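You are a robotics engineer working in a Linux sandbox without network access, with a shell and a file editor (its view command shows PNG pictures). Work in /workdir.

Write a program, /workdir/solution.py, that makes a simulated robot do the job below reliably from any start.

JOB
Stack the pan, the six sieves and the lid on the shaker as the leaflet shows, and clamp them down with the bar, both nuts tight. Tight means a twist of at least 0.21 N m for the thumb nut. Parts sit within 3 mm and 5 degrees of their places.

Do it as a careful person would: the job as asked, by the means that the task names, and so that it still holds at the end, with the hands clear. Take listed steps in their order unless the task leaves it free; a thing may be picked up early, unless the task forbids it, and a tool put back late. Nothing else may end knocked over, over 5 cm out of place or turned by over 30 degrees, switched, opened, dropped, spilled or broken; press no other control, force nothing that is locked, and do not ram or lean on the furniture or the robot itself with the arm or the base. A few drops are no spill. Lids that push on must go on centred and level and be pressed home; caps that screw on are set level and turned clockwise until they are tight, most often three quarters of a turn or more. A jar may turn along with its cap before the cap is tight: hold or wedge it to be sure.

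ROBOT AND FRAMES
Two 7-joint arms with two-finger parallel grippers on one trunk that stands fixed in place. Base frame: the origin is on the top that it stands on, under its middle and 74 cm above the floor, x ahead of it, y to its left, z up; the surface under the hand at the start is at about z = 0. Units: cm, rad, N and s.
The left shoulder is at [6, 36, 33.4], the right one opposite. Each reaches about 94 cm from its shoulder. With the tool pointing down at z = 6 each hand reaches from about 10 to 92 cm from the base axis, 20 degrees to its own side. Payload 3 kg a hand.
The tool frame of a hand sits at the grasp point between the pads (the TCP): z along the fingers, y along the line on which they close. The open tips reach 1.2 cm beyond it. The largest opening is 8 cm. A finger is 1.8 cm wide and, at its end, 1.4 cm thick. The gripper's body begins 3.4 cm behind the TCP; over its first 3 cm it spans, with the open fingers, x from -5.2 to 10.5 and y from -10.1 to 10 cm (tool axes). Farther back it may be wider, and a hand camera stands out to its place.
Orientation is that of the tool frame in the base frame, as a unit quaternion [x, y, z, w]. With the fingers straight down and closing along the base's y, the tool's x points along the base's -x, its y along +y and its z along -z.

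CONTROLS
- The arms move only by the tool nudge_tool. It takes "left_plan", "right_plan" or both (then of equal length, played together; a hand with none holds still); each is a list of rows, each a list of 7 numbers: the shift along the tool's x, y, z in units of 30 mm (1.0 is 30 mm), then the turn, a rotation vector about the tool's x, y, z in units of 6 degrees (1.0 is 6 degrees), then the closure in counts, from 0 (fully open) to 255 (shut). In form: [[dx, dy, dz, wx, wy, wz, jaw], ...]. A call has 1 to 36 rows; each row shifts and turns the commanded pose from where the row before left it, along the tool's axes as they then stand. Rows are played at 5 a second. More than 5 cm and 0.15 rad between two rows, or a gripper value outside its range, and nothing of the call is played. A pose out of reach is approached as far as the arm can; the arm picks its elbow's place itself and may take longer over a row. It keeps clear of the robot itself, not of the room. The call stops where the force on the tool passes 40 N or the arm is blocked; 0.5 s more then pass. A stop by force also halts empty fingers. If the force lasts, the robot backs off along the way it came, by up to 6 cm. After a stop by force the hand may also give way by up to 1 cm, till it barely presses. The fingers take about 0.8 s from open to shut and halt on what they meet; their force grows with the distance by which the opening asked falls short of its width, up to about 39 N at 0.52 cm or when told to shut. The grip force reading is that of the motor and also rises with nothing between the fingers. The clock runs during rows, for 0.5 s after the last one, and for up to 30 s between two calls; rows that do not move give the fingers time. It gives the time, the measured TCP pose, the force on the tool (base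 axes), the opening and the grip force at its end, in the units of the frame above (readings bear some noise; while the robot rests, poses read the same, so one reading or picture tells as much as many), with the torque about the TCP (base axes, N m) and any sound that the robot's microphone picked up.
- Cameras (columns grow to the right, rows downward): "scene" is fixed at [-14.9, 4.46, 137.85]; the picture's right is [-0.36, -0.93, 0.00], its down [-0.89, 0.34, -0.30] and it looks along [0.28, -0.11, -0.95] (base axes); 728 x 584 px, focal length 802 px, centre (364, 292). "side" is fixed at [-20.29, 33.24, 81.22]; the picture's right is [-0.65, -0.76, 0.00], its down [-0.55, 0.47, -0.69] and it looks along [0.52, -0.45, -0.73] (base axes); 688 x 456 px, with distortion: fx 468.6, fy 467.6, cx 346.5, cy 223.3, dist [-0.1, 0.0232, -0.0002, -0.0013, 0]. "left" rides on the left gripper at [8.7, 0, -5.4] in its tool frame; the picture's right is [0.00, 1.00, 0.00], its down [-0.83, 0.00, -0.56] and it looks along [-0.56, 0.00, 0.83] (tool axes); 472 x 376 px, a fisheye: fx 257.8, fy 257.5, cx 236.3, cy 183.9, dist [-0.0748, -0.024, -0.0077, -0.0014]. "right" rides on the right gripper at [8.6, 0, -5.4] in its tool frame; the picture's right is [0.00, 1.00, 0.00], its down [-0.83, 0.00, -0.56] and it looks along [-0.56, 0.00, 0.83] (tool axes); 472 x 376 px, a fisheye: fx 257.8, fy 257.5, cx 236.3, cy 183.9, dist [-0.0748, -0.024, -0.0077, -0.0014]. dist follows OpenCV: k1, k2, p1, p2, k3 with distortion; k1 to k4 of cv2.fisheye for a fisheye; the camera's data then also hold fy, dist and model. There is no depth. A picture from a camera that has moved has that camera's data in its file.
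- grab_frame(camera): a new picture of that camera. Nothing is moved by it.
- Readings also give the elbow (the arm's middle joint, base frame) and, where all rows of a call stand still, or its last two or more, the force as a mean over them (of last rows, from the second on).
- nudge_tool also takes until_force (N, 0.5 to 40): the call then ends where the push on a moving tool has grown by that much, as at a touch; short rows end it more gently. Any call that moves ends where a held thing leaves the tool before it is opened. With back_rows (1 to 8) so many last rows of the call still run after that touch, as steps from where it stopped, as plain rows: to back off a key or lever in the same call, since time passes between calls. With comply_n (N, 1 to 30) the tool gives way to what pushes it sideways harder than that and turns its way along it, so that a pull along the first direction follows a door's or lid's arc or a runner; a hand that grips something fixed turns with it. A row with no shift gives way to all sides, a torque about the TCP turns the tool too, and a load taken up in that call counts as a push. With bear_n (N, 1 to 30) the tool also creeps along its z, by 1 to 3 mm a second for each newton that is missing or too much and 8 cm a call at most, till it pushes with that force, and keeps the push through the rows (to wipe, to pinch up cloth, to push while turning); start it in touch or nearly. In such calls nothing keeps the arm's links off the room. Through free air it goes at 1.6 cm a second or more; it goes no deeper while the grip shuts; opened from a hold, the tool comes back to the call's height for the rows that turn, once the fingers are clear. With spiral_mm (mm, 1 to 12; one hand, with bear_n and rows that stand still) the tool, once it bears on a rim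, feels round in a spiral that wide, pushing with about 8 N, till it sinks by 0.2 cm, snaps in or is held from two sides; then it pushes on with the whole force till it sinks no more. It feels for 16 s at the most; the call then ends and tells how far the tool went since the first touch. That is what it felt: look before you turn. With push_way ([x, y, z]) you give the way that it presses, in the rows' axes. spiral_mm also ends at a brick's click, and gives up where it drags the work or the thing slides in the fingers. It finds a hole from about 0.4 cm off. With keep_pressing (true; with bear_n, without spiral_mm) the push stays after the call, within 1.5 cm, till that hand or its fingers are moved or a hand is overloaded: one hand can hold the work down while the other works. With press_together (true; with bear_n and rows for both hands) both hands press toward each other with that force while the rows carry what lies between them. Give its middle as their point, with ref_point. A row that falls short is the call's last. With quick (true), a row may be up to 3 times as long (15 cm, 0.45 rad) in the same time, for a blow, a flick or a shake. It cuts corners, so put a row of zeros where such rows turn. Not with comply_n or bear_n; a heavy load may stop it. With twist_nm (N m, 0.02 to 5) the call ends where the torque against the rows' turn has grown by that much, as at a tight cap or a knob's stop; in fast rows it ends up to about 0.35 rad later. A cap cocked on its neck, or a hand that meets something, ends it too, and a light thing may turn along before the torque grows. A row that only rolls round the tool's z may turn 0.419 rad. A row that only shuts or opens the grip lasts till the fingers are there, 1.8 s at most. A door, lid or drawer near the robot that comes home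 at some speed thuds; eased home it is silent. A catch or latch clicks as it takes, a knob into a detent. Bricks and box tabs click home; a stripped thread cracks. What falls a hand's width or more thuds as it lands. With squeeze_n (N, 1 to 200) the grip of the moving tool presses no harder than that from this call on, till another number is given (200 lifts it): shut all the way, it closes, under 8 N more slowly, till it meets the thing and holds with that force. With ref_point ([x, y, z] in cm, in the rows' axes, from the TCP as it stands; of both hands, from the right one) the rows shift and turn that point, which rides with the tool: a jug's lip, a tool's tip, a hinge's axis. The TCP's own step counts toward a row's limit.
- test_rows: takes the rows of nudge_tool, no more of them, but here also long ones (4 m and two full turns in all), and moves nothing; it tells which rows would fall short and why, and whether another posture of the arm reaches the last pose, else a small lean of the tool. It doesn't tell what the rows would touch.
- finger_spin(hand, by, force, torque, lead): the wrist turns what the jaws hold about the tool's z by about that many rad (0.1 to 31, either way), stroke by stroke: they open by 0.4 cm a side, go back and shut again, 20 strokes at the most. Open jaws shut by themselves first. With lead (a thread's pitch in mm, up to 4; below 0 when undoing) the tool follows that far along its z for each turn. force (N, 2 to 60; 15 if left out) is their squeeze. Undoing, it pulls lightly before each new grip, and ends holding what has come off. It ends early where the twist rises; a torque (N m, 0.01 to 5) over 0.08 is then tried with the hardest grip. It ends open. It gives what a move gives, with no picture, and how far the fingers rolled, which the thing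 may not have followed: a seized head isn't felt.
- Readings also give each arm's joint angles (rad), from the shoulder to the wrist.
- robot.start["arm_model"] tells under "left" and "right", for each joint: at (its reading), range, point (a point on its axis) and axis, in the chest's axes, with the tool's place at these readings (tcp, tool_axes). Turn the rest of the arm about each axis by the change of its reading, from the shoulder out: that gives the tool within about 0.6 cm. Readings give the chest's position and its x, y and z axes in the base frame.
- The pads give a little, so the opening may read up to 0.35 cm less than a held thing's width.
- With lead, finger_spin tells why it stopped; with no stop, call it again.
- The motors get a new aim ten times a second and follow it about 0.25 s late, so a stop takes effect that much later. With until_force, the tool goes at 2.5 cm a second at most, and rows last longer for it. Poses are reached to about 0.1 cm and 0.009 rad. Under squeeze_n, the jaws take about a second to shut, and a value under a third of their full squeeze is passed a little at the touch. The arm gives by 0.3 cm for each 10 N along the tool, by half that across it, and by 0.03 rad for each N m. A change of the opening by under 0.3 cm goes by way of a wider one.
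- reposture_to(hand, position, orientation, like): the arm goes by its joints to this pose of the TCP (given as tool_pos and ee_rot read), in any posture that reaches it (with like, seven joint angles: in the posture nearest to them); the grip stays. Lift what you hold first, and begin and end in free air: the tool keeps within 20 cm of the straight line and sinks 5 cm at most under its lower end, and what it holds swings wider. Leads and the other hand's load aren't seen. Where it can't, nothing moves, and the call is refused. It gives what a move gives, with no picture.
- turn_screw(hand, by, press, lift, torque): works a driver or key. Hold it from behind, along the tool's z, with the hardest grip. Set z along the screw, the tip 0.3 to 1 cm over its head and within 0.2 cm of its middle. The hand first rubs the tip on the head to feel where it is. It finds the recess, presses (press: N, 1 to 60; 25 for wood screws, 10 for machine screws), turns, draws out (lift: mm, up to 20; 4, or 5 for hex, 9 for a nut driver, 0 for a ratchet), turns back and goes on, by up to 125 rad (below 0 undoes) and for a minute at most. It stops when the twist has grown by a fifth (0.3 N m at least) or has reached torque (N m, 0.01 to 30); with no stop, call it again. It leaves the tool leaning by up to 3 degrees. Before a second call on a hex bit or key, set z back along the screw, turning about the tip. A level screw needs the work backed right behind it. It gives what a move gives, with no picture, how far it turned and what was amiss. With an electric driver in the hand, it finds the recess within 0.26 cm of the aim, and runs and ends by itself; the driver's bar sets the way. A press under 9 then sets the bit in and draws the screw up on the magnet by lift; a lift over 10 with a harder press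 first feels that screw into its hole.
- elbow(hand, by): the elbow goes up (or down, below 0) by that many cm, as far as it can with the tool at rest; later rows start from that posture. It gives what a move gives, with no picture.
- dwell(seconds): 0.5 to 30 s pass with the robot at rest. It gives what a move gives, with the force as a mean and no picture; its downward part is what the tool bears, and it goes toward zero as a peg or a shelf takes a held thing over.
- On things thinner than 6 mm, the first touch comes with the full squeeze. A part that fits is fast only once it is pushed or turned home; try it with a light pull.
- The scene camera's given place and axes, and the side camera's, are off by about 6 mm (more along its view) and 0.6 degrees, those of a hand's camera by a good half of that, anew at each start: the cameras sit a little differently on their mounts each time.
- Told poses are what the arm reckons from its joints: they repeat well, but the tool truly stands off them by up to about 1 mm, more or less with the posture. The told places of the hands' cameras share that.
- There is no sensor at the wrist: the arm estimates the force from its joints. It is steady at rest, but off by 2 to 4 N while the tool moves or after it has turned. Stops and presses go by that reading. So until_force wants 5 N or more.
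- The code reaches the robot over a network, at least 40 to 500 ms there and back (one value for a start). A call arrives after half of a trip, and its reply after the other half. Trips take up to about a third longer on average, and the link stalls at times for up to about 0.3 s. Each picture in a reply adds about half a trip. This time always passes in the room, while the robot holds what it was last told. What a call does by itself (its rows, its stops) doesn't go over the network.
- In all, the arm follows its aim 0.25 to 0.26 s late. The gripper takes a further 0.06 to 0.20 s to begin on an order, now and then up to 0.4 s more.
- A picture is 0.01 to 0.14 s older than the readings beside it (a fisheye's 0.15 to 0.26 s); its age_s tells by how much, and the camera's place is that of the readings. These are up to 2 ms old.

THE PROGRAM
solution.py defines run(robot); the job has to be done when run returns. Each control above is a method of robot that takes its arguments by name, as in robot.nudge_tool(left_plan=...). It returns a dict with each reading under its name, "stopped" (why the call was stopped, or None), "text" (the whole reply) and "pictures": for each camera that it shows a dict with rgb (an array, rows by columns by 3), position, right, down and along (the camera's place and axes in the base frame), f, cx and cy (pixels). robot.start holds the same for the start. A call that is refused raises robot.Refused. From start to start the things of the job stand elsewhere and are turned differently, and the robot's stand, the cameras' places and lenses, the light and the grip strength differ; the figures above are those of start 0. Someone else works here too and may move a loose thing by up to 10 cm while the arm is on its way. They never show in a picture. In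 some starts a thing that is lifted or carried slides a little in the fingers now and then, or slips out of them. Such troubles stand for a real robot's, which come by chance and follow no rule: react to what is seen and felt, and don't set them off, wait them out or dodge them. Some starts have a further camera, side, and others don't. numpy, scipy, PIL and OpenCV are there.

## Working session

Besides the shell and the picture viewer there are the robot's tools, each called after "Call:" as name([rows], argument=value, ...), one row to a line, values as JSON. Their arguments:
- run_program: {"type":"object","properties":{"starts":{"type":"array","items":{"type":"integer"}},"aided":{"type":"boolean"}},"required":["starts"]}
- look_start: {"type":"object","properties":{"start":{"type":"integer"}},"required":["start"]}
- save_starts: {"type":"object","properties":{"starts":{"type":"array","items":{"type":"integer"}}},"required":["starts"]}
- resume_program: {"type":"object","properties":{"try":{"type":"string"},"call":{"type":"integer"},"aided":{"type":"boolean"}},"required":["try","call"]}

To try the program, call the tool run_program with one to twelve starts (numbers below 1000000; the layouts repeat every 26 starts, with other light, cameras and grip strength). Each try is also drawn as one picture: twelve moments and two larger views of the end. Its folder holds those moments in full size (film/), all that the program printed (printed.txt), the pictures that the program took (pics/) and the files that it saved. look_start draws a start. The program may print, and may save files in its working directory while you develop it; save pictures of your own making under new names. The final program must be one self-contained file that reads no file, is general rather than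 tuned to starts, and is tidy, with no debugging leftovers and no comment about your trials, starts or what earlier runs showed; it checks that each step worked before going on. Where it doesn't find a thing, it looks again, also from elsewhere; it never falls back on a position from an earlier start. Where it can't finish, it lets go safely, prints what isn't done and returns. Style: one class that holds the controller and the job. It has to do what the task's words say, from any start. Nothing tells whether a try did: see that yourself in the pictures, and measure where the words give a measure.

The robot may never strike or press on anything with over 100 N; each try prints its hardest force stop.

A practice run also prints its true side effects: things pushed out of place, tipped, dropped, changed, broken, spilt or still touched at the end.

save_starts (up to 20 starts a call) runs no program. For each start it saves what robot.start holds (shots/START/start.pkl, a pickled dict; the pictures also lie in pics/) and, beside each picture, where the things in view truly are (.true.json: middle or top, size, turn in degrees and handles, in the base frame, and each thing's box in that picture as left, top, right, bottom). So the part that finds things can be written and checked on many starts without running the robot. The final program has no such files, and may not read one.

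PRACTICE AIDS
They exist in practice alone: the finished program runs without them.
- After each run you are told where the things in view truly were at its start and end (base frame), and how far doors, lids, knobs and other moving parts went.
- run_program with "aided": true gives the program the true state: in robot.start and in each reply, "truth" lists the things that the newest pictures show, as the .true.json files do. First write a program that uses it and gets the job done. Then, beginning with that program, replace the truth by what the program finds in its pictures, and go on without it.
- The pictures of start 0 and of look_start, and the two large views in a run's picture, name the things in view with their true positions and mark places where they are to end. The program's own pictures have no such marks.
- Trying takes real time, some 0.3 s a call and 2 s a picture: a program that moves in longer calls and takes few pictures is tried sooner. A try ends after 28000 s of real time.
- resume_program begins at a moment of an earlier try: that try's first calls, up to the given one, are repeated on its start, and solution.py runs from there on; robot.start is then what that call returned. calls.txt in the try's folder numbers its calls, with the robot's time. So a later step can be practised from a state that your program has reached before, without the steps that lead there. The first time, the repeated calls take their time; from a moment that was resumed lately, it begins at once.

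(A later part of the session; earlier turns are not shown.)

```bash
cd /workdir; ls; ls src dev; wc -l src/*; cat mk.sh; cat src/a_arm.py src/b_things.py
```

```text
dev
mk.sh
mont.py
pics
runs
shots
solution.py
src
src_bak1
start0
truth.py
v
dev:
a1.py
a2.py
a3.py
a4.py
a5.py
a6.py
a7.py
a8.py
a9.py
aid.py
b1.py
ba.py
bands.pkl
c1.py
c10.py
c2.py
c3.py
c4.py
c5.py
c6.py
c7.py
c8.py
c9.py
calib.pkl
cams4.pkl
e.py
e2.py
e3.py
e4.py
ev.py
fit.py
geo.py
kin.py
lib.py
logs.py
mc.py
mc2.py
mkres.py
p1.py
p2.py
r1.pkl
r2.pkl
res.py
res2.py
rig.py
show.py
sr1.pkl
sr2.pkl
t1.py
t10.py
t2.py
t3.py
t4.py
t5.py
t6.py
t7.py
t8.py
t9.py
u1.py
u2.py
u3.py
u4.py
u5.py
u6.py
v1.py
v2.py
v3.py
v4.py
w.py
w1.py
w2.py
w3.py
w4.py
w5.py
w6.py
x1.py
x2.py
x3.py
y0.py
y1.py
y2.py
y3.py
y4.py
y5.py
z1.py
z2.py
z3.py
z4.py
z5.py

src:
a_arm.py
b_things.py
c_see.py
d_fit.py
e_spot.py
m_ctl.py
n_plan.py
o_look.py
p_job.py
  186 src/a_arm.py
  133 src/b_things.py
  103 src/c_see.py
  178 src/d_fit.py
  134 src/e_spot.py
  218 src/m_ctl.py
  120 src/n_plan.py
  150 src/o_look.py
  262 src/p_job.py
 1484 total
#!/bin/bash
cd /workdir; cat src/[a-y]_*.py > solution.py
for f in "$@"; do cat dev/$f.py >> solution.py; done
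python -c "import ast;ast.parse(open('/workdir/solution.py').read())"
"""Stack the pan, the six sieves and the lid on the shaker and clamp them down.

Lengths are in cm, angles in rad, places in the base frame unless a name says otherwise.
"""
from itertools import chain, islice, product

import cv2
import numpy as np
from scipy.optimize import least_squares
from scipy.sparse.csgraph import dijkstra
from scipy.spatial.transform import Rotation

# ---------------------------------------------------------------- the arms

HANDS = ("left", "right")
OTHER = {"left": "right", "right": "left"}
UP = np.array([0.0, 0.0, 1.0])
SHOULDER = {"left": np.array([6.0, 36.0, 33.4]), "right": np.array([6.0, -36.0, 33.4])}
MIRROR = {"left": np.array([-1.0, 1, -1, 1, -1, 1, -1]), "right": np.ones(7)}
UPPER_ARM = np.array([8.25, 0.0, 31.6])
FOREARM = np.array([-8.25, 0.0, 38.4])
WRIST_TO_TCP = np.array([-8.8, 0.0, 20.7])
JOINT_LOW = np.array([-2.862, -1.728, -2.862, 0.62, -2.862, -0.576, -3.648])
JOINT_HIGH = np.array([2.862, 1.728, 2.862, 3.037, 2.862, 3.124, 2.077])
JOINT_SPARE = np.array([0.27, 0.27, 0.27, 0.1, 0.27, 0.2, 0.27])

# Balls (x, y, z, radius) that cover each link, in that link's frame, and the gap that each link keeps.
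LINK_BALLS = [np.array(balls, float) for balls in (
    [(0, 0, -14, 5.7), (0, -3, -7, 5.9), (0, -7, 0, 6.2)],
    [(0, 7, 0, 6.2), (0, 0, 0, 5.7), (0, 3, 7, 5.9), (0, 0, 14, 5.7), (0, 0, 20, 5.6)],
    [(2, 1.5, 25, 5.8), (5, 4, 29, 5.8), (8.25, 5.5, 31.6, 6)],
    [(0, -5.5, 0, 6), (0, 0, 0, 5.6), (-4, -3.5, 4, 5.8), (-8.25, 0, 10, 5.6)],
    [(0, 0, -24, 5.6), (0, 1, -20, 5.4), (0, 5, -16, 4), (0, 7.5, -11, 3.6), (0, 8, -6, 4.2), (0, 8, 0, 5.4)],
    [(0, 0, 0, 5.2), (0, 4, 0, 5.2), (-4.4, 0, 0, 5.2), (-8.8, 0, -4, 4.6), (-8.8, 0, 0, 4.6), (-8.8, 0, 4, 4.5)])]
LINK_GAP = (0.0, 2.0, 3.5, 3.5, 2.0, 0.7, 0.6)
HAND_BALLS = np.array([(0, y, -5.2, 1.9) for y in np.linspace(-8.6, 8.6, 9)]
                      + [(0, y, -9.4, 3.0) for y in np.linspace(-7.6, 7.6, 5)]
                      + [(0, 0, -14, 4.5), (0, 6.8, -13, 2.8), (0, -6.8, -13, 2.8), (9, 0, -6.4, 1.9), (5.5, 0, -8.3, 1.6)]
                      + [(-3.7, y, z, 1.6) for y in (-0.5, 0.5) for z in (-6, -8)])
FOOT_BALLS = np.array([(x, y, z, r) for y in (36, -36) for x, z, r in ((6, 1, 10.8), (6, 6.5, 10.8), (6, 12, 10.9), (-3, 2, 11.5))])
PARKED = np.array([0, -0.8, 0, 1.6, 0, 2.34, 0])
# A finger's half width, its thickness and how far it reaches beyond the TCP.
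FINGER = np.array([0.9, 1.4, 1.2])
FINGER_GAP, SELF_GAP, ROUTE_GAP, ROUTE_FLOOR = 0.25, 1.0, 1.5, 4.5


def rot_z(angle):
    c, s = np.cos(angle), np.sin(angle)
    o = np.zeros_like(c)
    return np.stack([c, -s, o, s, c, o, o, o, o + 1], -1).reshape(np.shape(angle) + (3, 3))


def rot_y(angle):
    c, s = np.cos(angle), np.sin(angle)
    o = np.zeros_like(c)
    return np.stack([c, o, s, o, o + 1, o, -s, o, c], -1).reshape(np.shape(angle) + (3, 3))


def rot_vec(vector):
    return Rotation.from_rotvec(vector).as_matrix()


def turn_between(axes, goal):
    """The rotation vector, in base axes, that takes axes to goal."""
    return Rotation.from_matrix(goal @ np.swapaxes(axes, -1, -2)).as_rotvec()


def tool_axes(yaw, lean=0.0):
    """Fingers down and the camera looking along yaw; with lean the fingers point that way too."""
    return rot_z(yaw) @ rot_y(np.pi - lean)


def link_frames(hand, q):
    """Origin and axes of each link for joint angles q (..., 7); the last frame is the tool's."""
    q = np.asarray(q, float) * MIRROR[hand]
    origin, axes, frames = SHOULDER[hand] + 0 * q[..., :3], np.eye(3), []
    offsets = {3: UPPER_ARM, 4: FOREARM, 6: WRIST_TO_TCP}
    for j in range(7):
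        if j in offsets:
            origin = origin + axes @ offsets[j]
        axes = axes @ (rot_y if j % 2 else rot_z)(q[..., j])
        frames.append((origin, axes))
    return frames


def tool_pose(hand, q):
    return link_frames(hand, q)[-1]


def within_limits(q, at_rest=False):
    """Whether the joints keep off their ends; a posture that the arm is sent to must keep farther off."""
    spare = JOINT_SPARE if at_rest else JOINT_SPARE / 2
    return ((q > JOINT_LOW + spare) & (q < JOINT_HIGH - spare)).all(-1)


def postures(hand, point, axes):
    """Joint angles that put the tool at this pose, sampled over the last joint's range."""
    q7 = np.linspace(JOINT_LOW[6], JOINT_HIGH[6], 160) * MIRROR[hand][6]
    wrist_axes = axes @ rot_z(-q7)
    back = SHOULDER[hand] - point + wrist_axes @ WRIST_TO_TCP
    upper, fore = np.linalg.norm(UPPER_ARM), np.linalg.norm(FOREARM)
    bend = ((back ** 2).sum(1) - upper ** 2 - fore ** 2) / (2 * upper * fore)
    q4 = (np.arccos(np.clip(bend, -1, 1)) + np.arctan2(UPPER_ARM[0], UPPER_ARM[2])
          - np.arctan2(FOREARM[0], FOREARM[2]))
    back4 = -FOREARM - rot_y(-q4) @ UPPER_ARM
    back6 = np.einsum("nji,nj->ni", wrist_axes, back)
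    swing = back4[:, 2] / np.hypot(back6[:, 0], back6[:, 2])
    found = []
    for wrist_side in (1, -1):
        q6 = wrist_side * np.arccos(np.clip(swing, -1, 1)) - np.arctan2(back6[:, 0], back6[:, 2])
        q6 = (q6 + 1.87) % (2 * np.pi) - 1.87
        back5 = np.einsum("nij,nj->ni", rot_y(q6), back6)
        q5 = np.arctan2(back4[:, 1], back4[:, 0]) - np.arctan2(back5[:, 1], back5[:, 0])
        q5 = (q5 + np.pi) % (2 * np.pi) - np.pi
        m = wrist_axes @ rot_y(-q6) @ rot_z(-q5) @ rot_y(-q4)
        for s in (1, -1):
            q = np.stack([np.arctan2(s * m[:, 1, 2], s * m[:, 0, 2]), s * np.arccos(np.clip(m[:, 2, 2], -1, 1)),
                          np.arctan2(s * m[:, 2, 1], -s * m[:, 2, 0]), q4, q5, q6, q7], 1) * MIRROR[hand]
            found.append(q[(abs(bend) < 1) & (abs(swing) < 1) & within_limits(q)])
    return np.concatenate(found)


def strain(q):
    """How awkward a posture is: twisted, stretched or near the end of a joint's range."""
    room = np.minimum(q - JOINT_LOW, JOINT_HIGH - q) - JOINT_SPARE
    return (q ** 2) @ [0.1, 0.05, 0.5, 0, 0.4, 0, 0.02] + (12 * np.maximum(0.25 - room, 0) ** 2).sum(-1)


def follow(hand, q, shift, turn=(0, 0, 0), steps=8):
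    """The postures (steps + 1, n, 7) that arms at q (n, 7) pass when their tool moves in a straight line."""
    path = [np.array(q, float)]
    start, start_axes = tool_pose(hand, path[0])
    for k in range(1, steps + 1):
        q = path[-1]
        goal, goal_axes = start + np.multiply(shift, k / steps), rot_vec(np.multiply(turn, k / steps)) @ start_axes
        for _ in range(2):
            frames = link_frames(hand, q)
            tcp, axes = frames[-1]
            spin = np.stack([a[..., 1 if j % 2 else 2] * MIRROR[hand][j] for j, (_, a) in enumerate(frames)], 1)
            lever = tcp[:, None] - np.stack([o for o, _ in frames], 1)
            jacobian = np.concatenate([np.cross(spin, lever) / 100, spin], 2)
            error = np.concatenate([(goal - tcp) / 100, turn_between(axes, goal_axes)], 1)
            gram = np.swapaxes(jacobian, 1, 2) @ jacobian + 1e-6 * np.eye(6)
            q = q + (jacobian @ np.linalg.solve(gram, error[..., None]))[..., 0]
        path.append(q)


def hand_balls(opening):
    fingers = [(0, s * (opening / 2 + out), z, r) for s in (1, -1) for out, z, r in ((0.7, 0.3, 0.9), (1.4, -2.2, 1.2))]
    return np.r_[HAND_BALLS, fingers]


def arm_balls(hand, q, tool_balls):
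    """Centres (..., n, 3), radii and link numbers of the balls that cover an arm and what rides on its tool."""
    links = [balls * [1, MIRROR[hand][0], 1, 1] for balls in LINK_BALLS] + [tool_balls]
    centres = [o[..., None, :] + b[:, :3] @ np.swapaxes(a, -1, -2) for (o, a), b in zip(link_frames(hand, q), links)]
    return (np.concatenate(centres, -2), np.concatenate([b[:, 3] for b in links]),
            np.concatenate([np.full(len(b), j) for j, b in enumerate(links)]))


def solid(centre, half=(0, 0, 0), rounding=0.0, axes=np.eye(3)):
    """An obstacle: a box with rounded edges, which may shrink to a rod or a ball."""
    return np.r_[centre, half, rounding, np.ravel(axes)]


def distance(points, solids):
    """From each point (..., 3) to the nearest of the solids."""
    nearest = np.full(points.shape[:-1], np.inf)
    for s in solids:
        out = np.maximum(abs((points - s[:3]) @ s[7:].reshape(3, 3)) - s[3:6], 0)
        nearest = np.minimum(nearest, np.sqrt(np.einsum("...i,...i", out, out)) - s[6])
    return nearest


def ball_gaps(centres, radii, others, other_radii):
    """The narrowest gap between the balls (..., n, 3) and the other balls (..., m, 3)."""
    square = ((centres ** 2).sum(-1)[..., None] + (others ** 2).sum(-1)[..., None, :]
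              - 2 * centres @ np.swapaxes(others, -1, -2))
    return ((np.sqrt(np.maximum(square, 0)) - other_radii).min(-1) - radii).min(-1)


def back_along(way, point, axes, length=np.inf):
    """The pose that lies so far back along a way from the pose at its end."""
    share = min(1.0, length / np.linalg.norm(way["back"]))
    return point + share * way["back"], rot_vec(share * way["turn"]) @ axes

# ---------------------------------------------------------------- the things

DISC_RADIUS = 2.95
RING_INNER, RING_OUTER, RING_TOP = 2.78, 3.44, 5.9
PLATE_HALF, PLATE_TOP = (4.7, 7.7), 5.55
BOX_HALF, BOX_TOP = (7.0, 8.5), 4.5
STUD_SPAN, STUD_TOP = 6.2, 24.0
BAR_HALF = np.array([7.7, 1.6, 0.6])
LEAFLET_LEAN = 0.63
HOVER = 31.0

# For each shape: its radius and height, its width where it is gripped, the height of the grip and the opening for it.
SHAPES = {
    "pan": dict(radius=2.95, height=2.7, width=5.9, grip=2.9, opening=7.7),
    "sieve": dict(radius=2.95, height=2.5, width=5.85, grip=2.1, opening=7.7),
    "lid": dict(radius=2.95, height=3.2, width=1.8, grip=2.8, opening=4.5),
    "nut": dict(radius=1.5, height=1.8, width=3.0, grip=1.6, opening=4.2),
    "bar": dict(radius=7.9, height=1.2, width=3.2, grip=1.45, opening=4.4),
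    "rest": dict(radius=5.2, height=1.4),
    "tin": dict(radius=3.9, height=9.0),
}
LEANING_GRIP = {"pan": 2.3, "lid": 3.1}
SIEVES = ("purple", "blue", "green", "yellow", "orange", "red")
SEAT = dict(zip(("pan",) + SIEVES + ("lid", "bar", "nut"), (5.5, 7.7, 9.7, 11.7, 13.7, 15.7, 17.7, 19.6, 20.95, 22.9)))

# Leans (degrees), shifts along the thing and rolls (degrees) of grips: those that can seat it, and those that can lift it.
ANY_LEAN = (0, -7, 7, -15, 11, 15, -22, 22, -30, 30, -37, -45, -55)
GRIPS = {
    "disc": (((0, -45), (0,), (0,)), (ANY_LEAN, (0,), (0,))),
    "nut": (((0,), (0,), (0,)), (ANY_LEAN, (0,), (0,))),
    "bar": (((0, -15, 15), (0, 2, -2), (0,)), ((0, -15, 15, -30, 30, -45), np.linspace(-6.4, 6.4, 9), (0, -9, 9))),
}
# The shifts along a flat thing at which the shut fingers may press on it to drag it out of a corner.
DRAGS = {"nut": (0,), "bar": (3.5, -3.5)}
GRIP_LINES = ((28, 0, 0), (16, 0, 0), (14, 10, 0), (14, -10, 0), (8, 0, 0), (9, 9, 0.4), (9, -9, -0.4))
AWKWARD = 7.5

# What is put on the shaker, in order: its name and its offset along the line of the rods.
STEPS = [(name, 0.0) for name in ("pan", *SIEVES, "lid", "bar")] + [("nut", STUD_SPAN), ("nut", -STUD_SPAN)]
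# How far over its seat a part is clear of all that it could land on, and the level shifts that feel for the seat.
CLEAR = {"bar": 3.7, "nut": 1.8}
FEELERS = [(0, 0, 0)] + [radius * rot_z(angle)[:, 0] for radius, angles in ((0.2, (0, 180, 90, 270)), (0.38, range(45, 360, 90)))
                         for angle in np.radians(angles)]
SQUEEZE = 30
# A nut's pitch (mm), the least turn that runs it down, the height at which it is home, and the twist (N m) that is tight.
NUT_PITCH, NUT_RUN, NUT_OVERRUN, NUT_HOME, TIGHT = 1.25, 25.0, 45.0, 22.1, 0.21
# The turn of a stroke that tightens a nut, and the twists asked of one stroke after another.
STROKE, TWISTS = 0.7, (0.5, 0.5, 0.45, 0.4, 0.35, 0.3, 0.25)


def shape_of(name):
    return "sieve" if name in SIEVES else name


def held_as(shape, lean=0.0, shift=0.0):
    """A load: where a thing is in the tool's frame when the tool grips it leaning and shifted along its x."""
    axes = tool_axes(0.0, lean).T
    height = LEANING_GRIP.get(shape, SHAPES[shape]["grip"]) if lean else SHAPES[shape]["grip"]
    return dict(shape=shape, at=-axes @ [shift, 0, height], axes=axes, lean=lean, shift=shift)


def tool_for(load, at, axes):
    """The tool's pose that has the load at this pose."""
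    tool = axes @ load["axes"].T
    return at - tool @ load["at"], tool


def grip_pose(thing, grip):
    """The tool's pose for a grip on a thing."""
    at = thing["at"] + grip["lift"] * UP
    return tool_for(grip["load"], at, thing["axes"] @ rot_z(grip["spin"]) @ rot_vec([grip["roll"], 0, 0]))


def grip_goal(thing, grip):
    point, axes = grip_pose(thing, grip)
    return dict(grip, point=point, axes=axes)


def finger_height(load, roll, opening):
    """How far the lowest corner of the fingers lies over the underside of a thing that they are to grip."""
    point, axes = tool_for(load, np.zeros(3), rot_vec([roll, 0, 0]))
    return point[2] - abs(axes[2]) @ (FINGER + [0, opening / 2, 0])


def thing_solids(thing):
    """A thing's place is that of the middle of its underside."""
    shape, at, axes = SHAPES[thing["shape"]], thing["at"], thing["axes"]
    middle = at + axes[:, 2] * shape["height"] / 2
    if thing["shape"] == "bar":
        return [solid(middle, BAR_HALF, 0.0, axes)]
    if thing["shape"] == "rest":
        blocks = [solid(middle + x * axes[:, 0], (0.8, 2.7, 0.7), 0.0, axes) for x in (4, -4)]
        return blocks + [solid(at, (4, 1, 0.5), 0.0, axes)]
    if thing["shape"] == "tin":
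        return [solid(at, (0, 0, shape["height"] - 2), shape["radius"])]
    return [solid(middle - 0.3 * UP, rounding=shape["radius"])]


def load_balls(load):
    """Balls that cover a held thing, whose place is given in the tool's frame."""
    shape = SHAPES[load["shape"]]
    middle = load["at"] + load["axes"][:, 2] * shape["height"] / 2
    if load["shape"] == "bar":
        return np.array([np.r_[middle + x * load["axes"][:, 0], 1.8] for x in np.linspace(-6.3, 6.3, 6)])
    return np.array([np.r_[middle, shape["radius"]]])


def shaker_solids(shaker):
    axes = rot_z(shaker[2])
    rods = [solid(np.r_[shaker[:2], 14] + s * STUD_SPAN * axes[:, 1], (0, 0, STUD_TOP - 14.4), 0.5) for s in (1, -1)]
    return rods + [solid(np.r_[shaker[:2], 0], (*BOX_HALF, BOX_TOP), 0.0, axes),
                   solid(np.r_[shaker[:2], 0], (*PLATE_HALF, PLATE_TOP), 0.0, axes),
                   solid(np.r_[shaker[:2], 0], (1.0, 10.0, 0.8), 0.0, axes)]


def room_solids(shaker):
    """The walls behind and to the left of the bench that the shaker is bolted to, and the next workplace on it."""
    x, y = shaker[:2]
    return [solid((x + 139, 0, 0), (100, 300, 300)), solid((0, y + 158, 0), (300, 100, 300)),
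            solid((x + 35, y - 103, 0), (50, 50, 10)), solid((x + 68, y - 125, 0), (50, 50, 28))]


def pole_solids():
    """The robot's camera pole with its foot and clamp."""
    return [solid((0, 0, 1), rounding=5.8), solid((0, 0, 5), rounding=4.0), solid((-2, 0, 9.3), (8.7, 2.4, 0.5), 0.5),
            solid((-9.5, 0, 60), (0, 0, 50), 2.5, rot_y(-0.149))]


def leaflet_solid(foot, yaw):
    """The leaflet, which leans back from the middle of its foot."""
    axes = rot_z(yaw) @ rot_y(LEAFLET_LEAN)
    return solid(np.r_[foot, 0] + axes @ [10, 0, 16.4], (10, 21, 16.4), 1.0, axes)
```

```bash
cd /workdir; cat src/m_ctl.py src/n_plan.py
```

```text
class Stuck(Exception):
    """The job can't go on."""


class SieveStacker:
    """Drives the two arms and does the job."""

    def __init__(self, robot):
        self.robot = robot
        self.state = robot.start
        self.aim = {hand: self.pose(hand) for hand in HANDS}
        self.opening = {hand: 8.0 for hand in HANDS}
        self.held = {hand: None for hand in HANDS}
        self.things = []
        self.fixtures = pole_solids()
        self.mounts = {camera: np.zeros(6) for camera in (*HANDS, "scene")}
        self.shaker = None
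        self.shaker_for = {}
        self.failed = []
        self.placed = []
        self.seats = {}
        self.working = None
        self.trail = {hand: [] for hand in HANDS}

    # ------------------------------------------------------------ readings

    def joints(self, hand):
        return np.array(self.state[hand + "_joint angles"], float)

    def pose(self, hand):
        return (np.array(self.state[hand + "_tool_pos"], float),
                Rotation.from_quat(self.state[hand + "_ee_rot"]).as_matrix())

    def width(self, hand):
        return self.state[hand + "_width"]

    def stopped_by(self, words):
        return words in (self.state["stopped"] or "")

    # ------------------------------------------------------------ free room

    def obstacles(self, ignore=None, loose=True):
        """What the arms keep off, as solids; ignore is a thing, or "stack"."""
        solids = self.fixtures + [s for thing in self.things if loose and thing is not ignore for s in thing_solids(thing)]
        if self.placed and ignore != "stack":
            top = max(SEAT[name] for name in self.placed) + 3
            half = (1.5, STUD_SPAN if "bar" in self.placed else 1.5, top - 1.3)
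            solids.append(solid(np.r_[self.shaker[:2], 0], half, 1.3, rot_z(self.shaker[2])))
        return solids

    def tool_balls(self, hand):
        """The hand, its fingers and what they hold."""
        load = self.held[hand]
        return np.r_[hand_balls(SHAPES[load["shape"]]["width"]), load_balls(load)] if load else hand_balls(self.opening[hand])

    def clearance(self, hand, q, solids, tool_balls, other_q=PARKED):
        """The room to spare in each of the postures q (..., 7); below zero the arm comes too near something."""
        centres, radii, link = arm_balls(hand, q, tool_balls)
        fingers = np.arange(len(link)) >= len(link) - len(tool_balls) + len(HAND_BALLS)
        room = np.minimum(distance(centres, solids), np.where(fingers, np.inf, centres[..., 2]))
        room -= radii + np.where(fingers, FINGER_GAP, np.take(LINK_GAP, link))
        others, other_radii, other_link = arm_balls(OTHER[hand], other_q, hand_balls(8))
        far, near = link >= 5, link < 2
        return np.minimum.reduce([
            room[..., link > 0].min(-1),
            ball_gaps(centres, radii, others, other_radii + np.where(other_link < 2, SELF_GAP, 4)),
            ball_gaps(centres[..., far, :], radii[far], centres[..., near, :], radii[near] + SELF_GAP),
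            ball_gaps(centres[..., link >= 3, :], radii[link >= 3], FOOT_BALLS[:, :3], FOOT_BALLS[:, 3])])

    def approaches(self, goals, solids, tool_balls, lines=((0, 0, 0),)):
        """Ways to come in a straight line to one of the goals, roughly the best first.

        A goal is a dict with hand, point, axes and cost. A way adds the shift (back) and the turn to where that
        line begins, and the posture (top) there. Each of the lines to try is a rise, a level shift square to
        the jaws and a change of the lean.
        """
        choices = []
        balls = np.array([goal["point"] + tool_balls[:, :3] @ goal["axes"].T for goal in goals]).reshape(-1, len(tool_balls), 3)
        off_feet = ball_gaps(balls, tool_balls[:, 3], FOOT_BALLS[:, :3], FOOT_BALLS[:, 3]) > 0
        for goal, room in zip(goals, (distance(balls, solids) - tool_balls[:, 3]).min(1) * off_feet):
            if room > FINGER_GAP:
                q = postures(goal["hand"], goal["point"], goal["axes"])
                q = q[np.argsort(strain(q))[:60:3]]
                setbacks = sum(2 * (abs(q - top).max(1) < 1.0) for hand, top in self.failed if hand == goal["hand"])
                choices += [(cost, goal, row) for cost, row in zip(strain(q) + goal["cost"] + 2 / (0.3 + room) + setbacks, q)]
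        choices.sort(key=lambda choice: choice[0])
        for first in range(0, min(len(choices), 1800), 60):
            ways = []
            for hand in HANDS:
                batch = [choice for choice in choices[first:first + 60] if choice[1]["hand"] == hand]
                q = np.reshape([choice[2] for choice in batch], (-1, 7))
                left = np.flatnonzero(self.clearance(hand, q, solids, tool_balls) > 0)
                for rank, (rise, aside, lean) in enumerate(lines):
                    if not len(left):
                        break
                    jaws = np.array([batch[k][1]["axes"][:, 1] for k in left])
                    back, turn = rise * UP + aside * np.cross(jaws, UP), -lean * jaws
                    path = follow(hand, q[left], back, turn, steps=int(np.linalg.norm(back[0]) / 2.5) + 1)
                    room = self.clearance(hand, path, solids, tool_balls).min(0)
                    good = (room > 0) & within_limits(path).all(0) & within_limits(path[-1], at_rest=True)
                    for k in np.flatnonzero(good):
                        cost, goal, _ = batch[left[k]]
                        cost += (strain(path[:, k]).max() / 2 + 0.2 * rank + 0.3 / (0.5 + room[k])
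                                 + 0.05 * abs(path[-1, k] - self.joints(hand)).sum())
                        ways.append(dict(goal, back=back[k], turn=turn[k], top=path[-1, k], cost=cost))
                    left = left[~good]
            yield from sorted(ways, key=lambda way: way["cost"])

    def line_is_free(self, hand, point, axes, ignore=None):
        start, start_axes = self.aim[hand]
        path = follow(hand, self.joints(hand)[None], point - start, turn_between(start_axes, axes))
        room = self.clearance(hand, path, self.obstacles(ignore), hand_balls(self.opening[hand] or self.width(hand)))
        return room.min() > -0.25

    def route(self, hand, goal, ceiling):
        """Postures that lead the arm to the goal along free straight lines in its joints, or None.

        A load is carried no higher than the ceiling.
        """
        solids, tool_balls = self.obstacles() + [solid((0, 0, -10), (300, 300, 0), 10 + ROUTE_FLOOR)], self.tool_balls(hand)
        nodes = ends = np.array([self.joints(hand), goal])

        def room(q):
            return self.clearance(hand, q, solids, tool_balls, self.joints(OTHER[hand]))

        def upright(q):
            tcp, axes = tool_pose(hand, q)
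            return (axes[..., 2, 2] < -0.2) & (tcp[..., 2] < ceiling) if self.held[hand] else axes[..., 2, 2] < 0.5

        end_room, end_tcp = np.minimum(room(ends) - 0.2, ROUTE_GAP), tool_pose(hand, ends)[0]
        vias = [[swing, lean, 0, bend, 0, np.pi - lean - bend + tip, ends[:, 6].mean()]
                for swing in np.linspace(-1.5, 1.5, 7) for lean, bend, tip in ((-0.2, 1.9, 0), (0.3, 1.3, 0), (-0.8, 2.1, 0.3))]
        for shift in ((0, 0, 12), (10, 0, 10), (8, 8, 8), (8, -8, 8)):
            vias += list(follow(hand, ends, shift, steps=3)[-1])
        vias, tested, chance = np.array(vias + self.trail[hand][-6:]), {}, np.random.default_rng(len(self.failed))
        for spread in (0.25, 0.4, 0.6, 0.6):
            nodes = np.r_[nodes, vias[within_limits(vias, at_rest=True) & upright(vias) & (room(vias) > ROUTE_GAP)][:50]]
            lengths = np.linalg.norm((nodes[:, None] - nodes) * [1, 1, 1, 1, 0.5, 0.5, 0.1], axis=2) + 0.5
            for _ in range(50):
                for (a, b), free in tested.items():
                    lengths[a, b] = lengths[b, a] = lengths[a, b] * free
                reach, before = dijkstra(lengths, indices=1, return_predecessors=True)
                if np.isinf(reach[0]):
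                    break
                stops = [0]
                while stops[-1] != 1:
                    stops.append(before[stops[-1]])
                for a, b in zip(stops, stops[1:]):
                    if (a, b) not in tested:
                        path = np.linspace(nodes[a], nodes[b], int(abs(nodes[a] - nodes[b]).max() / 0.06) + 2)
                        away = np.linalg.norm(tool_pose(hand, path)[0][:, None] - end_tcp, axis=2)
                        spare = np.minimum((end_room + np.maximum(away - 10, 0) / 10).min(1), ROUTE_GAP)
                        tested[a, b] = upright(path[1:]).all() and (room(path) > spare).all()
                    if not tested[a, b]:
                        break
                else:
                    return nodes[stops[1:]]
            share = np.clip(chance.uniform(-0.5, 1.5, (400, 1)), 0, 1)
            vias = ends[0] + share * (ends[1] - ends[0]) + chance.normal(0, spread, (400, 7))
        return None

    # ------------------------------------------------------------ moves

    def take_reply(self, hand, reply):
        self.state = reply
        if self.held[hand] and (self.stopped_by("left the tool") or self.width(hand) < 0.5):
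            print(f"The {self.held[hand]['shape']} slipped out of the {hand} hand.")
            self.held[hand] = None

    def nudge(self, hand, rows, **options):
        jaw = 255 if self.opening[hand] == 0 else round(255 * (1 - self.opening[hand] / 8))
        plan = [[float(v) for v in row] + [jaw] for row in rows]
        self.take_reply(hand, self.robot.nudge_tool(**{hand + "_plan": plan}, **options))

    def slide(self, hand, point, axes=None, step=3.5, turn_step=0.12, **options):
        """Moves the tool in a straight line; tells whether it got there."""
        start, start_axes = self.aim[hand]
        axes = start_axes if axes is None else axes
        shift, turn = point - start, turn_between(start_axes, axes)
        count = int(min(35, max(np.linalg.norm(shift) / step, np.linalg.norm(turn) / turn_step))) + 1
        passed = rot_vec(np.outer(np.arange(count) / count, turn)) @ start_axes
        self.nudge(hand, np.c_[shift @ passed / 3, turn @ passed / np.radians(6)] / count, **options)
        now, now_axes = self.pose(hand)
        there = (not self.state["stopped"] and np.linalg.norm(now - point) < 0.6
                 and np.linalg.norm(turn_between(now_axes, axes)) < 0.05)
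        self.aim[hand] = (np.array(point, float), axes) if there else (now, now_axes)
        return there

    def set_opening(self, hand, opening, **options):
        self.opening[hand] = opening
        self.nudge(hand, np.zeros((1, 6)), **options)

    def swing(self, hand, q, halvings=2):
        """Moves the arm by its joints to a posture close by, in shorter steps where the robot refuses."""
        point, axes = tool_pose(hand, q)
        try:
            self.take_reply(hand, self.robot.reposture_to(hand=hand, position=point.tolist(), like=q.tolist(),
                                                          orientation=Rotation.from_matrix(axes).as_quat().tolist()))
        except self.robot.Refused:
            return halvings > 0 and all(self.swing(hand, stop, halvings - 1) for stop in ((self.joints(hand) + q) / 2, q))
        there = not self.state["stopped"] and np.linalg.norm(self.pose(hand)[0] - point) < 0.6
        self.aim[hand] = (point, axes) if there else self.pose(hand)
        return there and abs(self.joints(hand) - q).max() < 0.45

    def travel(self, hand, goal):
        """Takes the arm through free air to a posture; tells whether it got there."""
        stops = self.route(hand, goal, 42) if self.held[hand] else None
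        if stops is None:
            stops = self.route(hand, goal, np.inf)
        for stop in () if stops is None else stops:
            start = self.joints(hand)
            self.trail[hand].append(start)
            count = int((abs(stop - start) / [1.1, 1.1, 1.1, 1.1, 1.4, 1.4, 3.0]).max()) + 1
            if not all(self.swing(hand, q) for q in np.linspace(start, stop, count + 1)[1:]):
                return False
        return stops is not None

    def park(self, hand):
        return any(abs(self.joints(hand) - PARKED).max() < 0.2 or self.travel(hand, PARKED) for _ in range(2))

    def reach(self, ways):
        """Takes an arm to the top of the first of the ways that it can get to, and returns that way."""
        loads, known = dict(self.held), len(self.failed)
        for way in islice(ways, 40):
            hand = way["hand"]
            if any(failed == hand and abs(top - way["top"]).max() < 0.3 for failed, top in self.failed[known:]):
                continue
            there = self.park(OTHER[hand]) and self.travel(hand, way["top"])
            if self.held[hand] is not loads[hand]:
                return None
            if there:
                return way
            self.failed.append((hand, way["top"]))
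            if len(self.failed) > known + 6:
                break
        return None

    # ------------------------------------------------------------ choosing views, grips and spots

    def view_ways(self, target, heights, hands, yaws):
        """Ways to a pose from which a hand's camera looks aslant at a target."""
        goals = []
        for hand, height, yaw, slant in product(hands, heights, np.radians(yaws), (0.6, 0.9, 0.3)):
            point = np.r_[target[:2], height] - (slant * (height + 5.4 - target[2]) - 8.7) * rot_z(yaw)[:, 0]
            cost = height / 10 + 4 * abs(slant - 0.7) + 0.5 * (hand != self.working)
            goals.append(dict(hand=hand, point=point, axes=tool_axes(yaw), cost=cost))
        return self.approaches(goals, self.obstacles(), hand_balls(8))

    def seat_place(self, hand, name, offset=0.0):
        """Where a part's underside belongs, as that arm reckons it."""
        shaker = self.shaker_for.get(hand, self.shaker)
        return np.r_[shaker[:2], SEAT[name]] + offset * rot_z(shaker[2])[:, 1]

    def seat_ways(self, hand, name, load, offset=0.0):
        """Ways to bring a load down on its seat on the shaker; offset is along the line of the rods."""
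        at, goals = self.seat_place(hand, name, offset), []
        for yaw in np.radians((90, -90) if name == "bar" else (54, 126, -54, -126, 0, 180)):
            point, axes = tool_for(load, at, rot_z(self.shaker[2] + yaw))
            goals.append(dict(hand=hand, point=point, axes=axes, cost=0.0, yaw=self.shaker[2] + yaw))
        balls = hand_balls(SHAPES[load["shape"]]["width"] + 1.2)
        return self.approaches(goals, self.obstacles("stack"), balls, [(HOVER - goals[0]["point"][2], 0, 0)])

    def seat_cost(self, hand, name, load, offset):
        """How well this hand could seat a part gripped so; None where it can't."""
        key = (hand, name, load["lean"], load["shift"], offset)
        if key not in self.seats:
            way = next(self.seat_ways(hand, name, load, offset), None)
            self.seats[key] = way and way["cost"]
        return self.seats[key]

    def grip_ways(self, thing, name, offset, direct):
        """Ways to grip a thing: so that it can go directly on to its seat, or else anyhow."""
        shape = thing["shape"]
        leans, shifts, rolls = GRIPS[shape if shape in GRIPS else "disc"][not direct]
        spins = (0, 180) if shape == "bar" else range(0, 360, 15 if direct else 10)
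        opening, goals = SHAPES[shape]["opening"], []
        for hand, lean, shift, roll in product(HANDS, np.radians(leans), shifts, np.radians(rolls)):
            load = held_as(shape, lean, shift)
            lift = max(0.05 - finger_height(load, roll, opening), 0)
            onward = self.seat_cost(hand, name, load, offset) if direct else 0.0
            if onward is not None and lift < 0.55:
                cost = onward + 2.5 * abs(lean) + 0.3 * abs(shift) + 8 * abs(roll) + 0.5 * (hand != self.working)
                grip = dict(hand=hand, cost=cost, load=load, roll=roll, lift=lift, opening=opening, direct=direct)
                goals += [grip_goal(thing, dict(grip, spin=spin)) for spin in np.radians(spins)]
        return self.approaches(goals, self.obstacles(thing), hand_balls(opening), GRIP_LINES)

    def drag_ways(self, thing, name, offset):
        """Ways to press the shut fingers on a flat thing and to pull it along the bench to where it can be gripped."""
        shape, solids, body, goals = thing["shape"], self.obstacles(thing), load_balls(thing), []
        if shape not in DRAGS or thing["at"][2] > 0.35:
            return
        for hand, lean, shift, spin in product(HANDS, (0, -0.25, 0.25, -0.5, 0.5), DRAGS[shape], np.radians(range(0, 360, 15))):
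            load = held_as(shape, lean)
            load["at"] -= shift * load["axes"] @ rot_z(-spin)[:, 0]
            goals.append(grip_goal(thing, dict(hand=hand, cost=5 * abs(lean), load=load, spin=spin, roll=0, opening=0,
                                               lift=SHAPES[shape]["height"] - finger_height(load, 0, 0))))
        ways = list(islice(self.approaches(goals, solids, hand_balls(0), GRIP_LINES), 60))
        for direct, length, yaw in product((True, False) if ways else (), (7, 14, 21), np.radians(range(0, 360, 10))):
            pull = length * rot_z(yaw)[:, 0]
            room = (distance(body[:, :3] + np.linspace(0, 1, 12)[:, None, None] * pull, solids) - body[:, 3]).min(1)
            if (room.min() > min(room[0], 0.5) - 0.05 and room[-1] > 2
                    and next(self.grip_ways(dict(thing, at=thing["at"] + pull), name, offset, direct), None)):
                for way in ways:
                    hand = way["hand"]
                    path = follow(hand, follow(hand, way["top"][None], -way["back"], -way["turn"])[-1], pull)
                    if within_limits(path).all() and self.clearance(hand, path, solids, hand_balls(0)).min() > 0:
                        yield dict(way, pull=pull)
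                        break

    def pick_ways(self, thing, name, offset):
        """An awkward direct grip gives way to lifting the thing to a better spot; where grips fail, it is dragged."""
        drags = self.drag_ways(thing, name, offset)
        if thing["misses"] > 2:
            yield from islice(drags, 2)
        first = list(islice(self.grip_ways(thing, name, offset, True), 4))
        easy = [way for way in first if way["cost"] < AWKWARD or thing.get("shifted")]
        yield from chain(easy, islice(self.grip_ways(thing, name, offset, False), 4), first[len(easy):], drags)

    def spot_ways(self, hand, name=None, offset=0.0):
        """Ways to set the load down on a free spot; with a name, one from which it can be taken on to that seat."""
        load, solids = self.held[hand], self.obstacles()
        spots = at_height(np.mgrid[-10:20:4, -40:44:4].reshape(2, -1).T + self.shaker[:2], 0.0)
        free = np.minimum(distance(spots + 2 * UP, solids), 12)
        reach = np.array([np.linalg.norm(spots[:, :2] - SHOULDER[h][:2], axis=1) for h in HANDS])
        awkward = (np.maximum(38 - reach, 0) + np.maximum(reach - 70, 0)).sum(0)
        for k in np.argsort(awkward / 2 - free)[:25]:
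            if free[k] < SHAPES[load["shape"]]["radius"] + 2:
                continue
            goals = []
            for yaw in np.radians(np.arange(0, 360, 30)):
                point, axes = tool_for(load, spots[k], rot_z(yaw))
                goals.append(dict(hand=hand, point=point, axes=axes, cost=0.0, at=spots[k], yaw=yaw))
            for way in islice(self.approaches(goals, solids, hand_balls(SHAPES[load["shape"]]["opening"]), GRIP_LINES[:2]), 1):
                there = dict(shape=load["shape"], at=spots[k], axes=rot_z(way["yaw"] * (load["shape"] == "bar")))
                if name is None or next(self.grip_ways(there, name, offset, True), None):
                    yield dict(way, thing=there)
```

```bash
cd /workdir; cat src/p_job.py
```

```text
    # ------------------------------------------------------------ picking up and setting down

    def examine(self, hand, thing):
        """Measures a thing from close by; tells whether it is there, and what it was taken for."""
        name, view = thing["name"], self.look(hand)
        if not self.knows(thing) or thing["name"] != name:
            return False
        fit = fit_bar(view, thing) if name == "bar" else fit_level(view, thing, 0.6)
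        if fit["match"] < 0.3:
            self.forget(thing)
            return False
        thing.update(at=fit["at"], axes=fit["axes"])
        return True

    def grip(self, hand, thing, way):
        """From close above a thing: goes down and shuts the fingers on it; tells whether they hold it properly."""
        point, axes = grip_pose(thing, way)
        self.slide(hand, *back_along(way, point, axes, 3.5))
        if not self.slide(hand, point, axes, step=0.5, until_force=10):
            return False
        self.set_opening(hand, 0, squeeze_n=SQUEEZE)
        if abs(self.width(hand) + 0.1 - SHAPES[thing["shape"]]["width"]) > 0.4:
            self.set_opening(hand, SHAPES[thing["shape"]]["opening"])
            return False
        tcp, axes = self.pose(hand)
        self.held[hand] = dict(way["load"], at=(thing["at"] - tcp) @ axes * [1, 0, 1], thing=thing)
        return True

    def drag(self, hand, thing, way):
        """From close above a thing: presses on its top, pulls it along and comes back a little higher."""
        point, axes = grip_pose(thing, way)
        self.slide(hand, *back_along(way, point, axes, 2))
        self.slide(hand, point - UP, axes, step=0.15, until_force=6)
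        self.slide(hand, self.aim[hand][0] + way["pull"], step=0.55, bear_n=8)
        thing.update(at=thing["at"] + (self.pose(hand)[0] - point) * [1, 1, 0], misses=0, shifted=True)
        self.slide(hand, self.pose(hand)[0] + 1.5 * UP)
        self.slide(hand, point + 1.5 * UP)

    def take(self, thing, way):
        """From the top of a way: looks at the thing, grips it and lifts it; tells whether the hand then holds it."""
        hand, name = way["hand"], thing["name"]
        top = self.aim[hand]
        self.working, self.opening[hand] = hand, way["opening"]

        def in_reach(back):
            point, axes = grip_pose(thing, way)
            return (self.knows(thing) and thing["name"] == name and np.linalg.norm(point - way["point"]) < 3
                    and np.linalg.norm(turn_between(axes, way["axes"])) < 0.3
                    and self.line_is_free(hand, *back_along(way, point, axes, back), thing))

        if np.linalg.norm(way["back"]) > 10:
            self.look(hand)
        if in_reach(7):
            low = back_along(way, *grip_pose(thing, way), 7)
            if self.slide(hand, *low) and self.examine(hand, thing) and in_reach(0):
                low = back_along(way, *grip_pose(thing, way), 7)
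                if "pull" in way:
                    self.drag(hand, thing, way)
                elif self.grip(hand, thing, way):
                    self.forget(thing)
                else:
                    self.failed.append((hand, way["top"]))
                self.slide(hand, *low, step=2)
            self.slide(hand, *top)
        return self.held[hand] is not None

    def check_load(self, hand, view):
        self.held[hand].update(fit_load(view, self.held[hand], *self.pose(hand)))

    def let_go(self, hand, opening):
        self.held[hand] = None
        self.set_opening(hand, opening)

    def set_aside(self, hand, name=None, offset=0.0):
        """Sets the load down on a free spot of the bench."""
        for _ in range(4):
            load = self.held[hand]
            way = load and self.reach(chain(self.spot_ways(hand, name, offset), self.spot_ways(hand)))
            if not way:
                continue
            self.check_load(hand, self.look(hand))
            point, axes = tool_for(load, way["at"], rot_z(way["yaw"]))
            if distance(way["at"] + 2 * UP, self.obstacles()) < SHAPES[load["shape"]]["radius"] + 1:
                continue
            top = self.aim[hand]
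            self.slide(hand, point + 4.5 * UP, axes)
            self.slide(hand, point + 1.2 * UP, step=0.5, until_force=10)
            self.slide(hand, point - 0.8 * UP, step=0.15, until_force=8)
            if self.held[hand]:
                self.let_go(hand, SHAPES[load["shape"]]["opening"])
                self.things.append(dict(load["thing"], **way["thing"], shifted=True, misses=0))
            self.slide(hand, *top)

    def fetch(self, name, offset):
        """Picks a part up so that it can go on to its seat, shifting it first where needed; returns the hand."""
        for _ in range(12):
            thing = self.find(name)
            way = self.reach(self.pick_ways(thing, name, offset))
            if not way or not self.take(thing, way):
                thing["misses"] += 1 if way else 3
            elif way["direct"]:
                return way["hand"]
            else:
                self.set_aside(way["hand"], name, offset)
        raise Stuck(f"the {name} could not be picked up")

    # ------------------------------------------------------------ seating

    def aim_at_seat(self, hand, name, offset, view):
        """The seat's place: between the shaker's axis and the middle of what lies below, where that shows."""
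        at = self.seat_place(hand, name, offset)
        if name in ("bar", "nut") or self.held[hand]["lean"]:
            return at
        below = as_shaker(self.shaker_for.get(hand, self.shaker))
        if self.placed:
            below = dict(shape=shape_of(self.placed[-1]), at=self.seat_place(hand, self.placed[-1]), axes=np.eye(3))
        fit = fit_level(view, below, 0.3)
        return at + (fit["match"] > 0.4) * (fit["at"] - at) * [0.6, 0.6, 0]

    def feel_for_seat(self, hand, point, clear):
        """Lowers the load till it touches, and where that is too high, round about; tells whether it sank home."""
        heights = []

        def touch(shift):
            self.slide(hand, point + shift + clear * UP, step=1.0)
            if self.held[hand]:
                self.slide(hand, point + shift - UP, step=0.15, until_force=8)
            return self.pose(hand)[0][2] - point[2]

        for shift in FEELERS:
            heights.append(touch(shift))
            if not self.held[hand]:
                return False
            if heights[-1] < max(0.16, max(heights) - 0.3):
                return True
            clear = max(heights) + 0.6
            self.slide(hand, point + shift + clear * UP)
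            if np.ptp(heights) > 0.3:
                break
        touch(FEELERS[np.argmin(heights) if np.ptp(heights) > 0.3 else 0])
        return False

    def inspect_seat(self, hand, name, at, yaw):
        """From above a seat: the part as it lies there, or None, and how far off it is; up to 1 is good."""
        view = self.picture(hand)
        part = dict(shape=shape_of(name), at=at, axes=rot_z(yaw * (name == "bar")))
        lifts = twist_grid(np.eye(6)[:3], (1.2, 0.15), (1.2, 0.15), (0.6, 0.3)) + [0, 0, 0.6, 0, 0, 0]
        fits = [fit_pose(view, guess, np.diag([0.2, 0.2, 0.15, 0.04, 0.04, 0.02]))
                for guess in (fit_level(view, part, 0.3), search_pose(view, part, lifts))]
        fit = fits[1] if fits[1]["match"] > fits[0]["match"] + 0.05 else fits[0]
        if fit["match"] < 0.3:
            return None, np.inf
        off, tilt = fit["at"] - at, np.arccos(min(fit["axes"][2, 2], 1))
        return fit, max(np.hypot(*off[:2]) / 0.35, off[2] / 0.25, tilt / 0.055)

    def seat(self, hand, name, offset):
        """Takes the load to the shaker and seats it; tells whether it sits right, or else is to be fetched anew."""
        load = self.held[hand]
        way = self.reach(self.seat_ways(hand, name, load, offset))
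        if not way:
            return False
        top, over, clear = self.aim[hand], way["point"] + min(7, way["back"][2]) * UP, CLEAR.get(name, 1.3)
        for attempt in range(4):
            at, sank, fast = self.seat_place(hand, name, offset), False, False
            self.slide(hand, over)
            if self.held[hand]:
                view = self.picture(hand)
                self.check_load(hand, view)
                at = self.aim_at_seat(hand, name, offset, view)
                point, axes = tool_for(self.held[hand], at, rot_z(way["yaw"]))
                self.slide(hand, point + clear * UP, axes)
                sank = self.feel_for_seat(hand, point, clear)
            if name == "nut" and self.held[hand]:
                fast = self.screw_down(hand, NUT_HOME + SHAPES[name]["grip"])
            self.let_go(hand, SHAPES[load["shape"]]["width"] + 1.2)
            self.slide(hand, self.aim[hand][0] * [1, 1, 0] + over * UP, step=1.5)
            self.slide(hand, over, way["axes"])
            part, fault = self.inspect_seat(hand, name, at, way["yaw"])
            seated = fast if name == "nut" else fault < (1.7 if sank else 1.0)
            if seated or part is None:
                self.slide(hand, *top)
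                return seated
            again = dict(way, load=held_as(load["shape"], load["lean"], load["shift"]), roll=0, lift=0, spin=way["yaw"])
            if attempt == 3 or not self.grip(hand, dict(load["thing"], at=part["at"], axes=np.eye(3)), again):
                break
            self.slide(hand, self.aim[hand][0] + (clear + 0.5) * UP, step=0.3, until_force=15)
            if self.state["stopped"] and self.held[hand]:
                self.let_go(hand, SHAPES[load["shape"]]["width"] + 1.2)
                break
        self.slide(hand, self.aim[hand][0] * [1, 1, 0] + over * UP)
        self.slide(hand, *top)
        raise Stuck(f"the {name} does not sit right on the shaker")

    # ------------------------------------------------------------ the nuts

    def spin(self, hand, by, **options):
        """Spins a nut with the fingers and rolls the open hand back; returns the turn and whether the nut resisted."""
        wrist, axes = self.joints(hand)[6], self.aim[hand][1]
        self.state = self.robot.finger_spin(hand=hand, by=by, force=15, lead=np.sign(by) * NUT_PITCH, **options)
        turn, resisted = abs(self.state["fingers rolled"]), self.stopped_by("torque")
        point, rolled = self.aim[hand] = self.pose(hand)
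        self.let_go(hand, SHAPES["nut"]["opening"])
        self.slide(hand, point, rolled @ rot_z((wrist - self.joints(hand)[6]) * MIRROR[hand][6] / 2))
        self.slide(hand, point, axes)
        return turn, resisted

    def screw_down(self, hand, height):
        """Runs a nut down till the tool is at that height; tells whether it is tight. One that jams is undone."""
        turned = 0.0
        for _ in range(6):
            turn, resisted = self.spin(hand, 20, torque=0.3)
            turned += turn
            if resisted and turned < NUT_RUN:
                self.spin(hand, -turned - 4)
                break
            if (resisted or turned > NUT_OVERRUN) and self.wring(hand, height) > TIGHT:
                return True
        return False

    def wring(self, hand, height):
        """Turns a nut with the hardest grip, asking less of each stroke; returns the twist that it withstood."""
        point, axes = np.r_[self.aim[hand][0][:2], height], self.aim[hand][1]
        if not within_limits(follow(hand, self.joints(hand)[None], (0, 0, 0), STROKE * axes[:, 2])).all():
            axes = axes @ rot_z(-STROKE)
        for twist in TWISTS:
            self.slide(hand, point, axes)
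            self.set_opening(hand, 0, squeeze_n=200)
            gripped = abs(self.width(hand) - SHAPES["nut"]["width"]) < 0.4
            rode_over = gripped and self.slide(hand, point, axes @ rot_z(STROKE), turn_step=0.05, twist_nm=twist)
            withstood = self.stopped_by("torque")
            self.set_opening(hand, SHAPES["nut"]["opening"])
            if not rode_over:
                return twist * withstood
        return 0.0

    # ------------------------------------------------------------ the job

    def install(self, name, offset):
        for _ in range(6):
            hand = self.fetch(name, offset)
            if self.seat(hand, name, offset):
                self.placed.append(name)
                return
            self.set_aside(hand, name, offset)
        raise Stuck(f"the {name} could not be brought to its seat")

    def run(self):
        try:
            self.locate_shaker()
            for name, offset in STEPS:
                self.install(name, offset)
            print("The stack is built and clamped.")
        except (Stuck, self.robot.Refused) as trouble:
            print(f"Stopped: {trouble}. Not done: {', '.join(name for name, _ in STEPS[len(self.placed):])}.")
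        for hand in HANDS:
            self.set_aside(hand)
            self.park(hand)


def run(robot):
    SieveStacker(robot).run()
```

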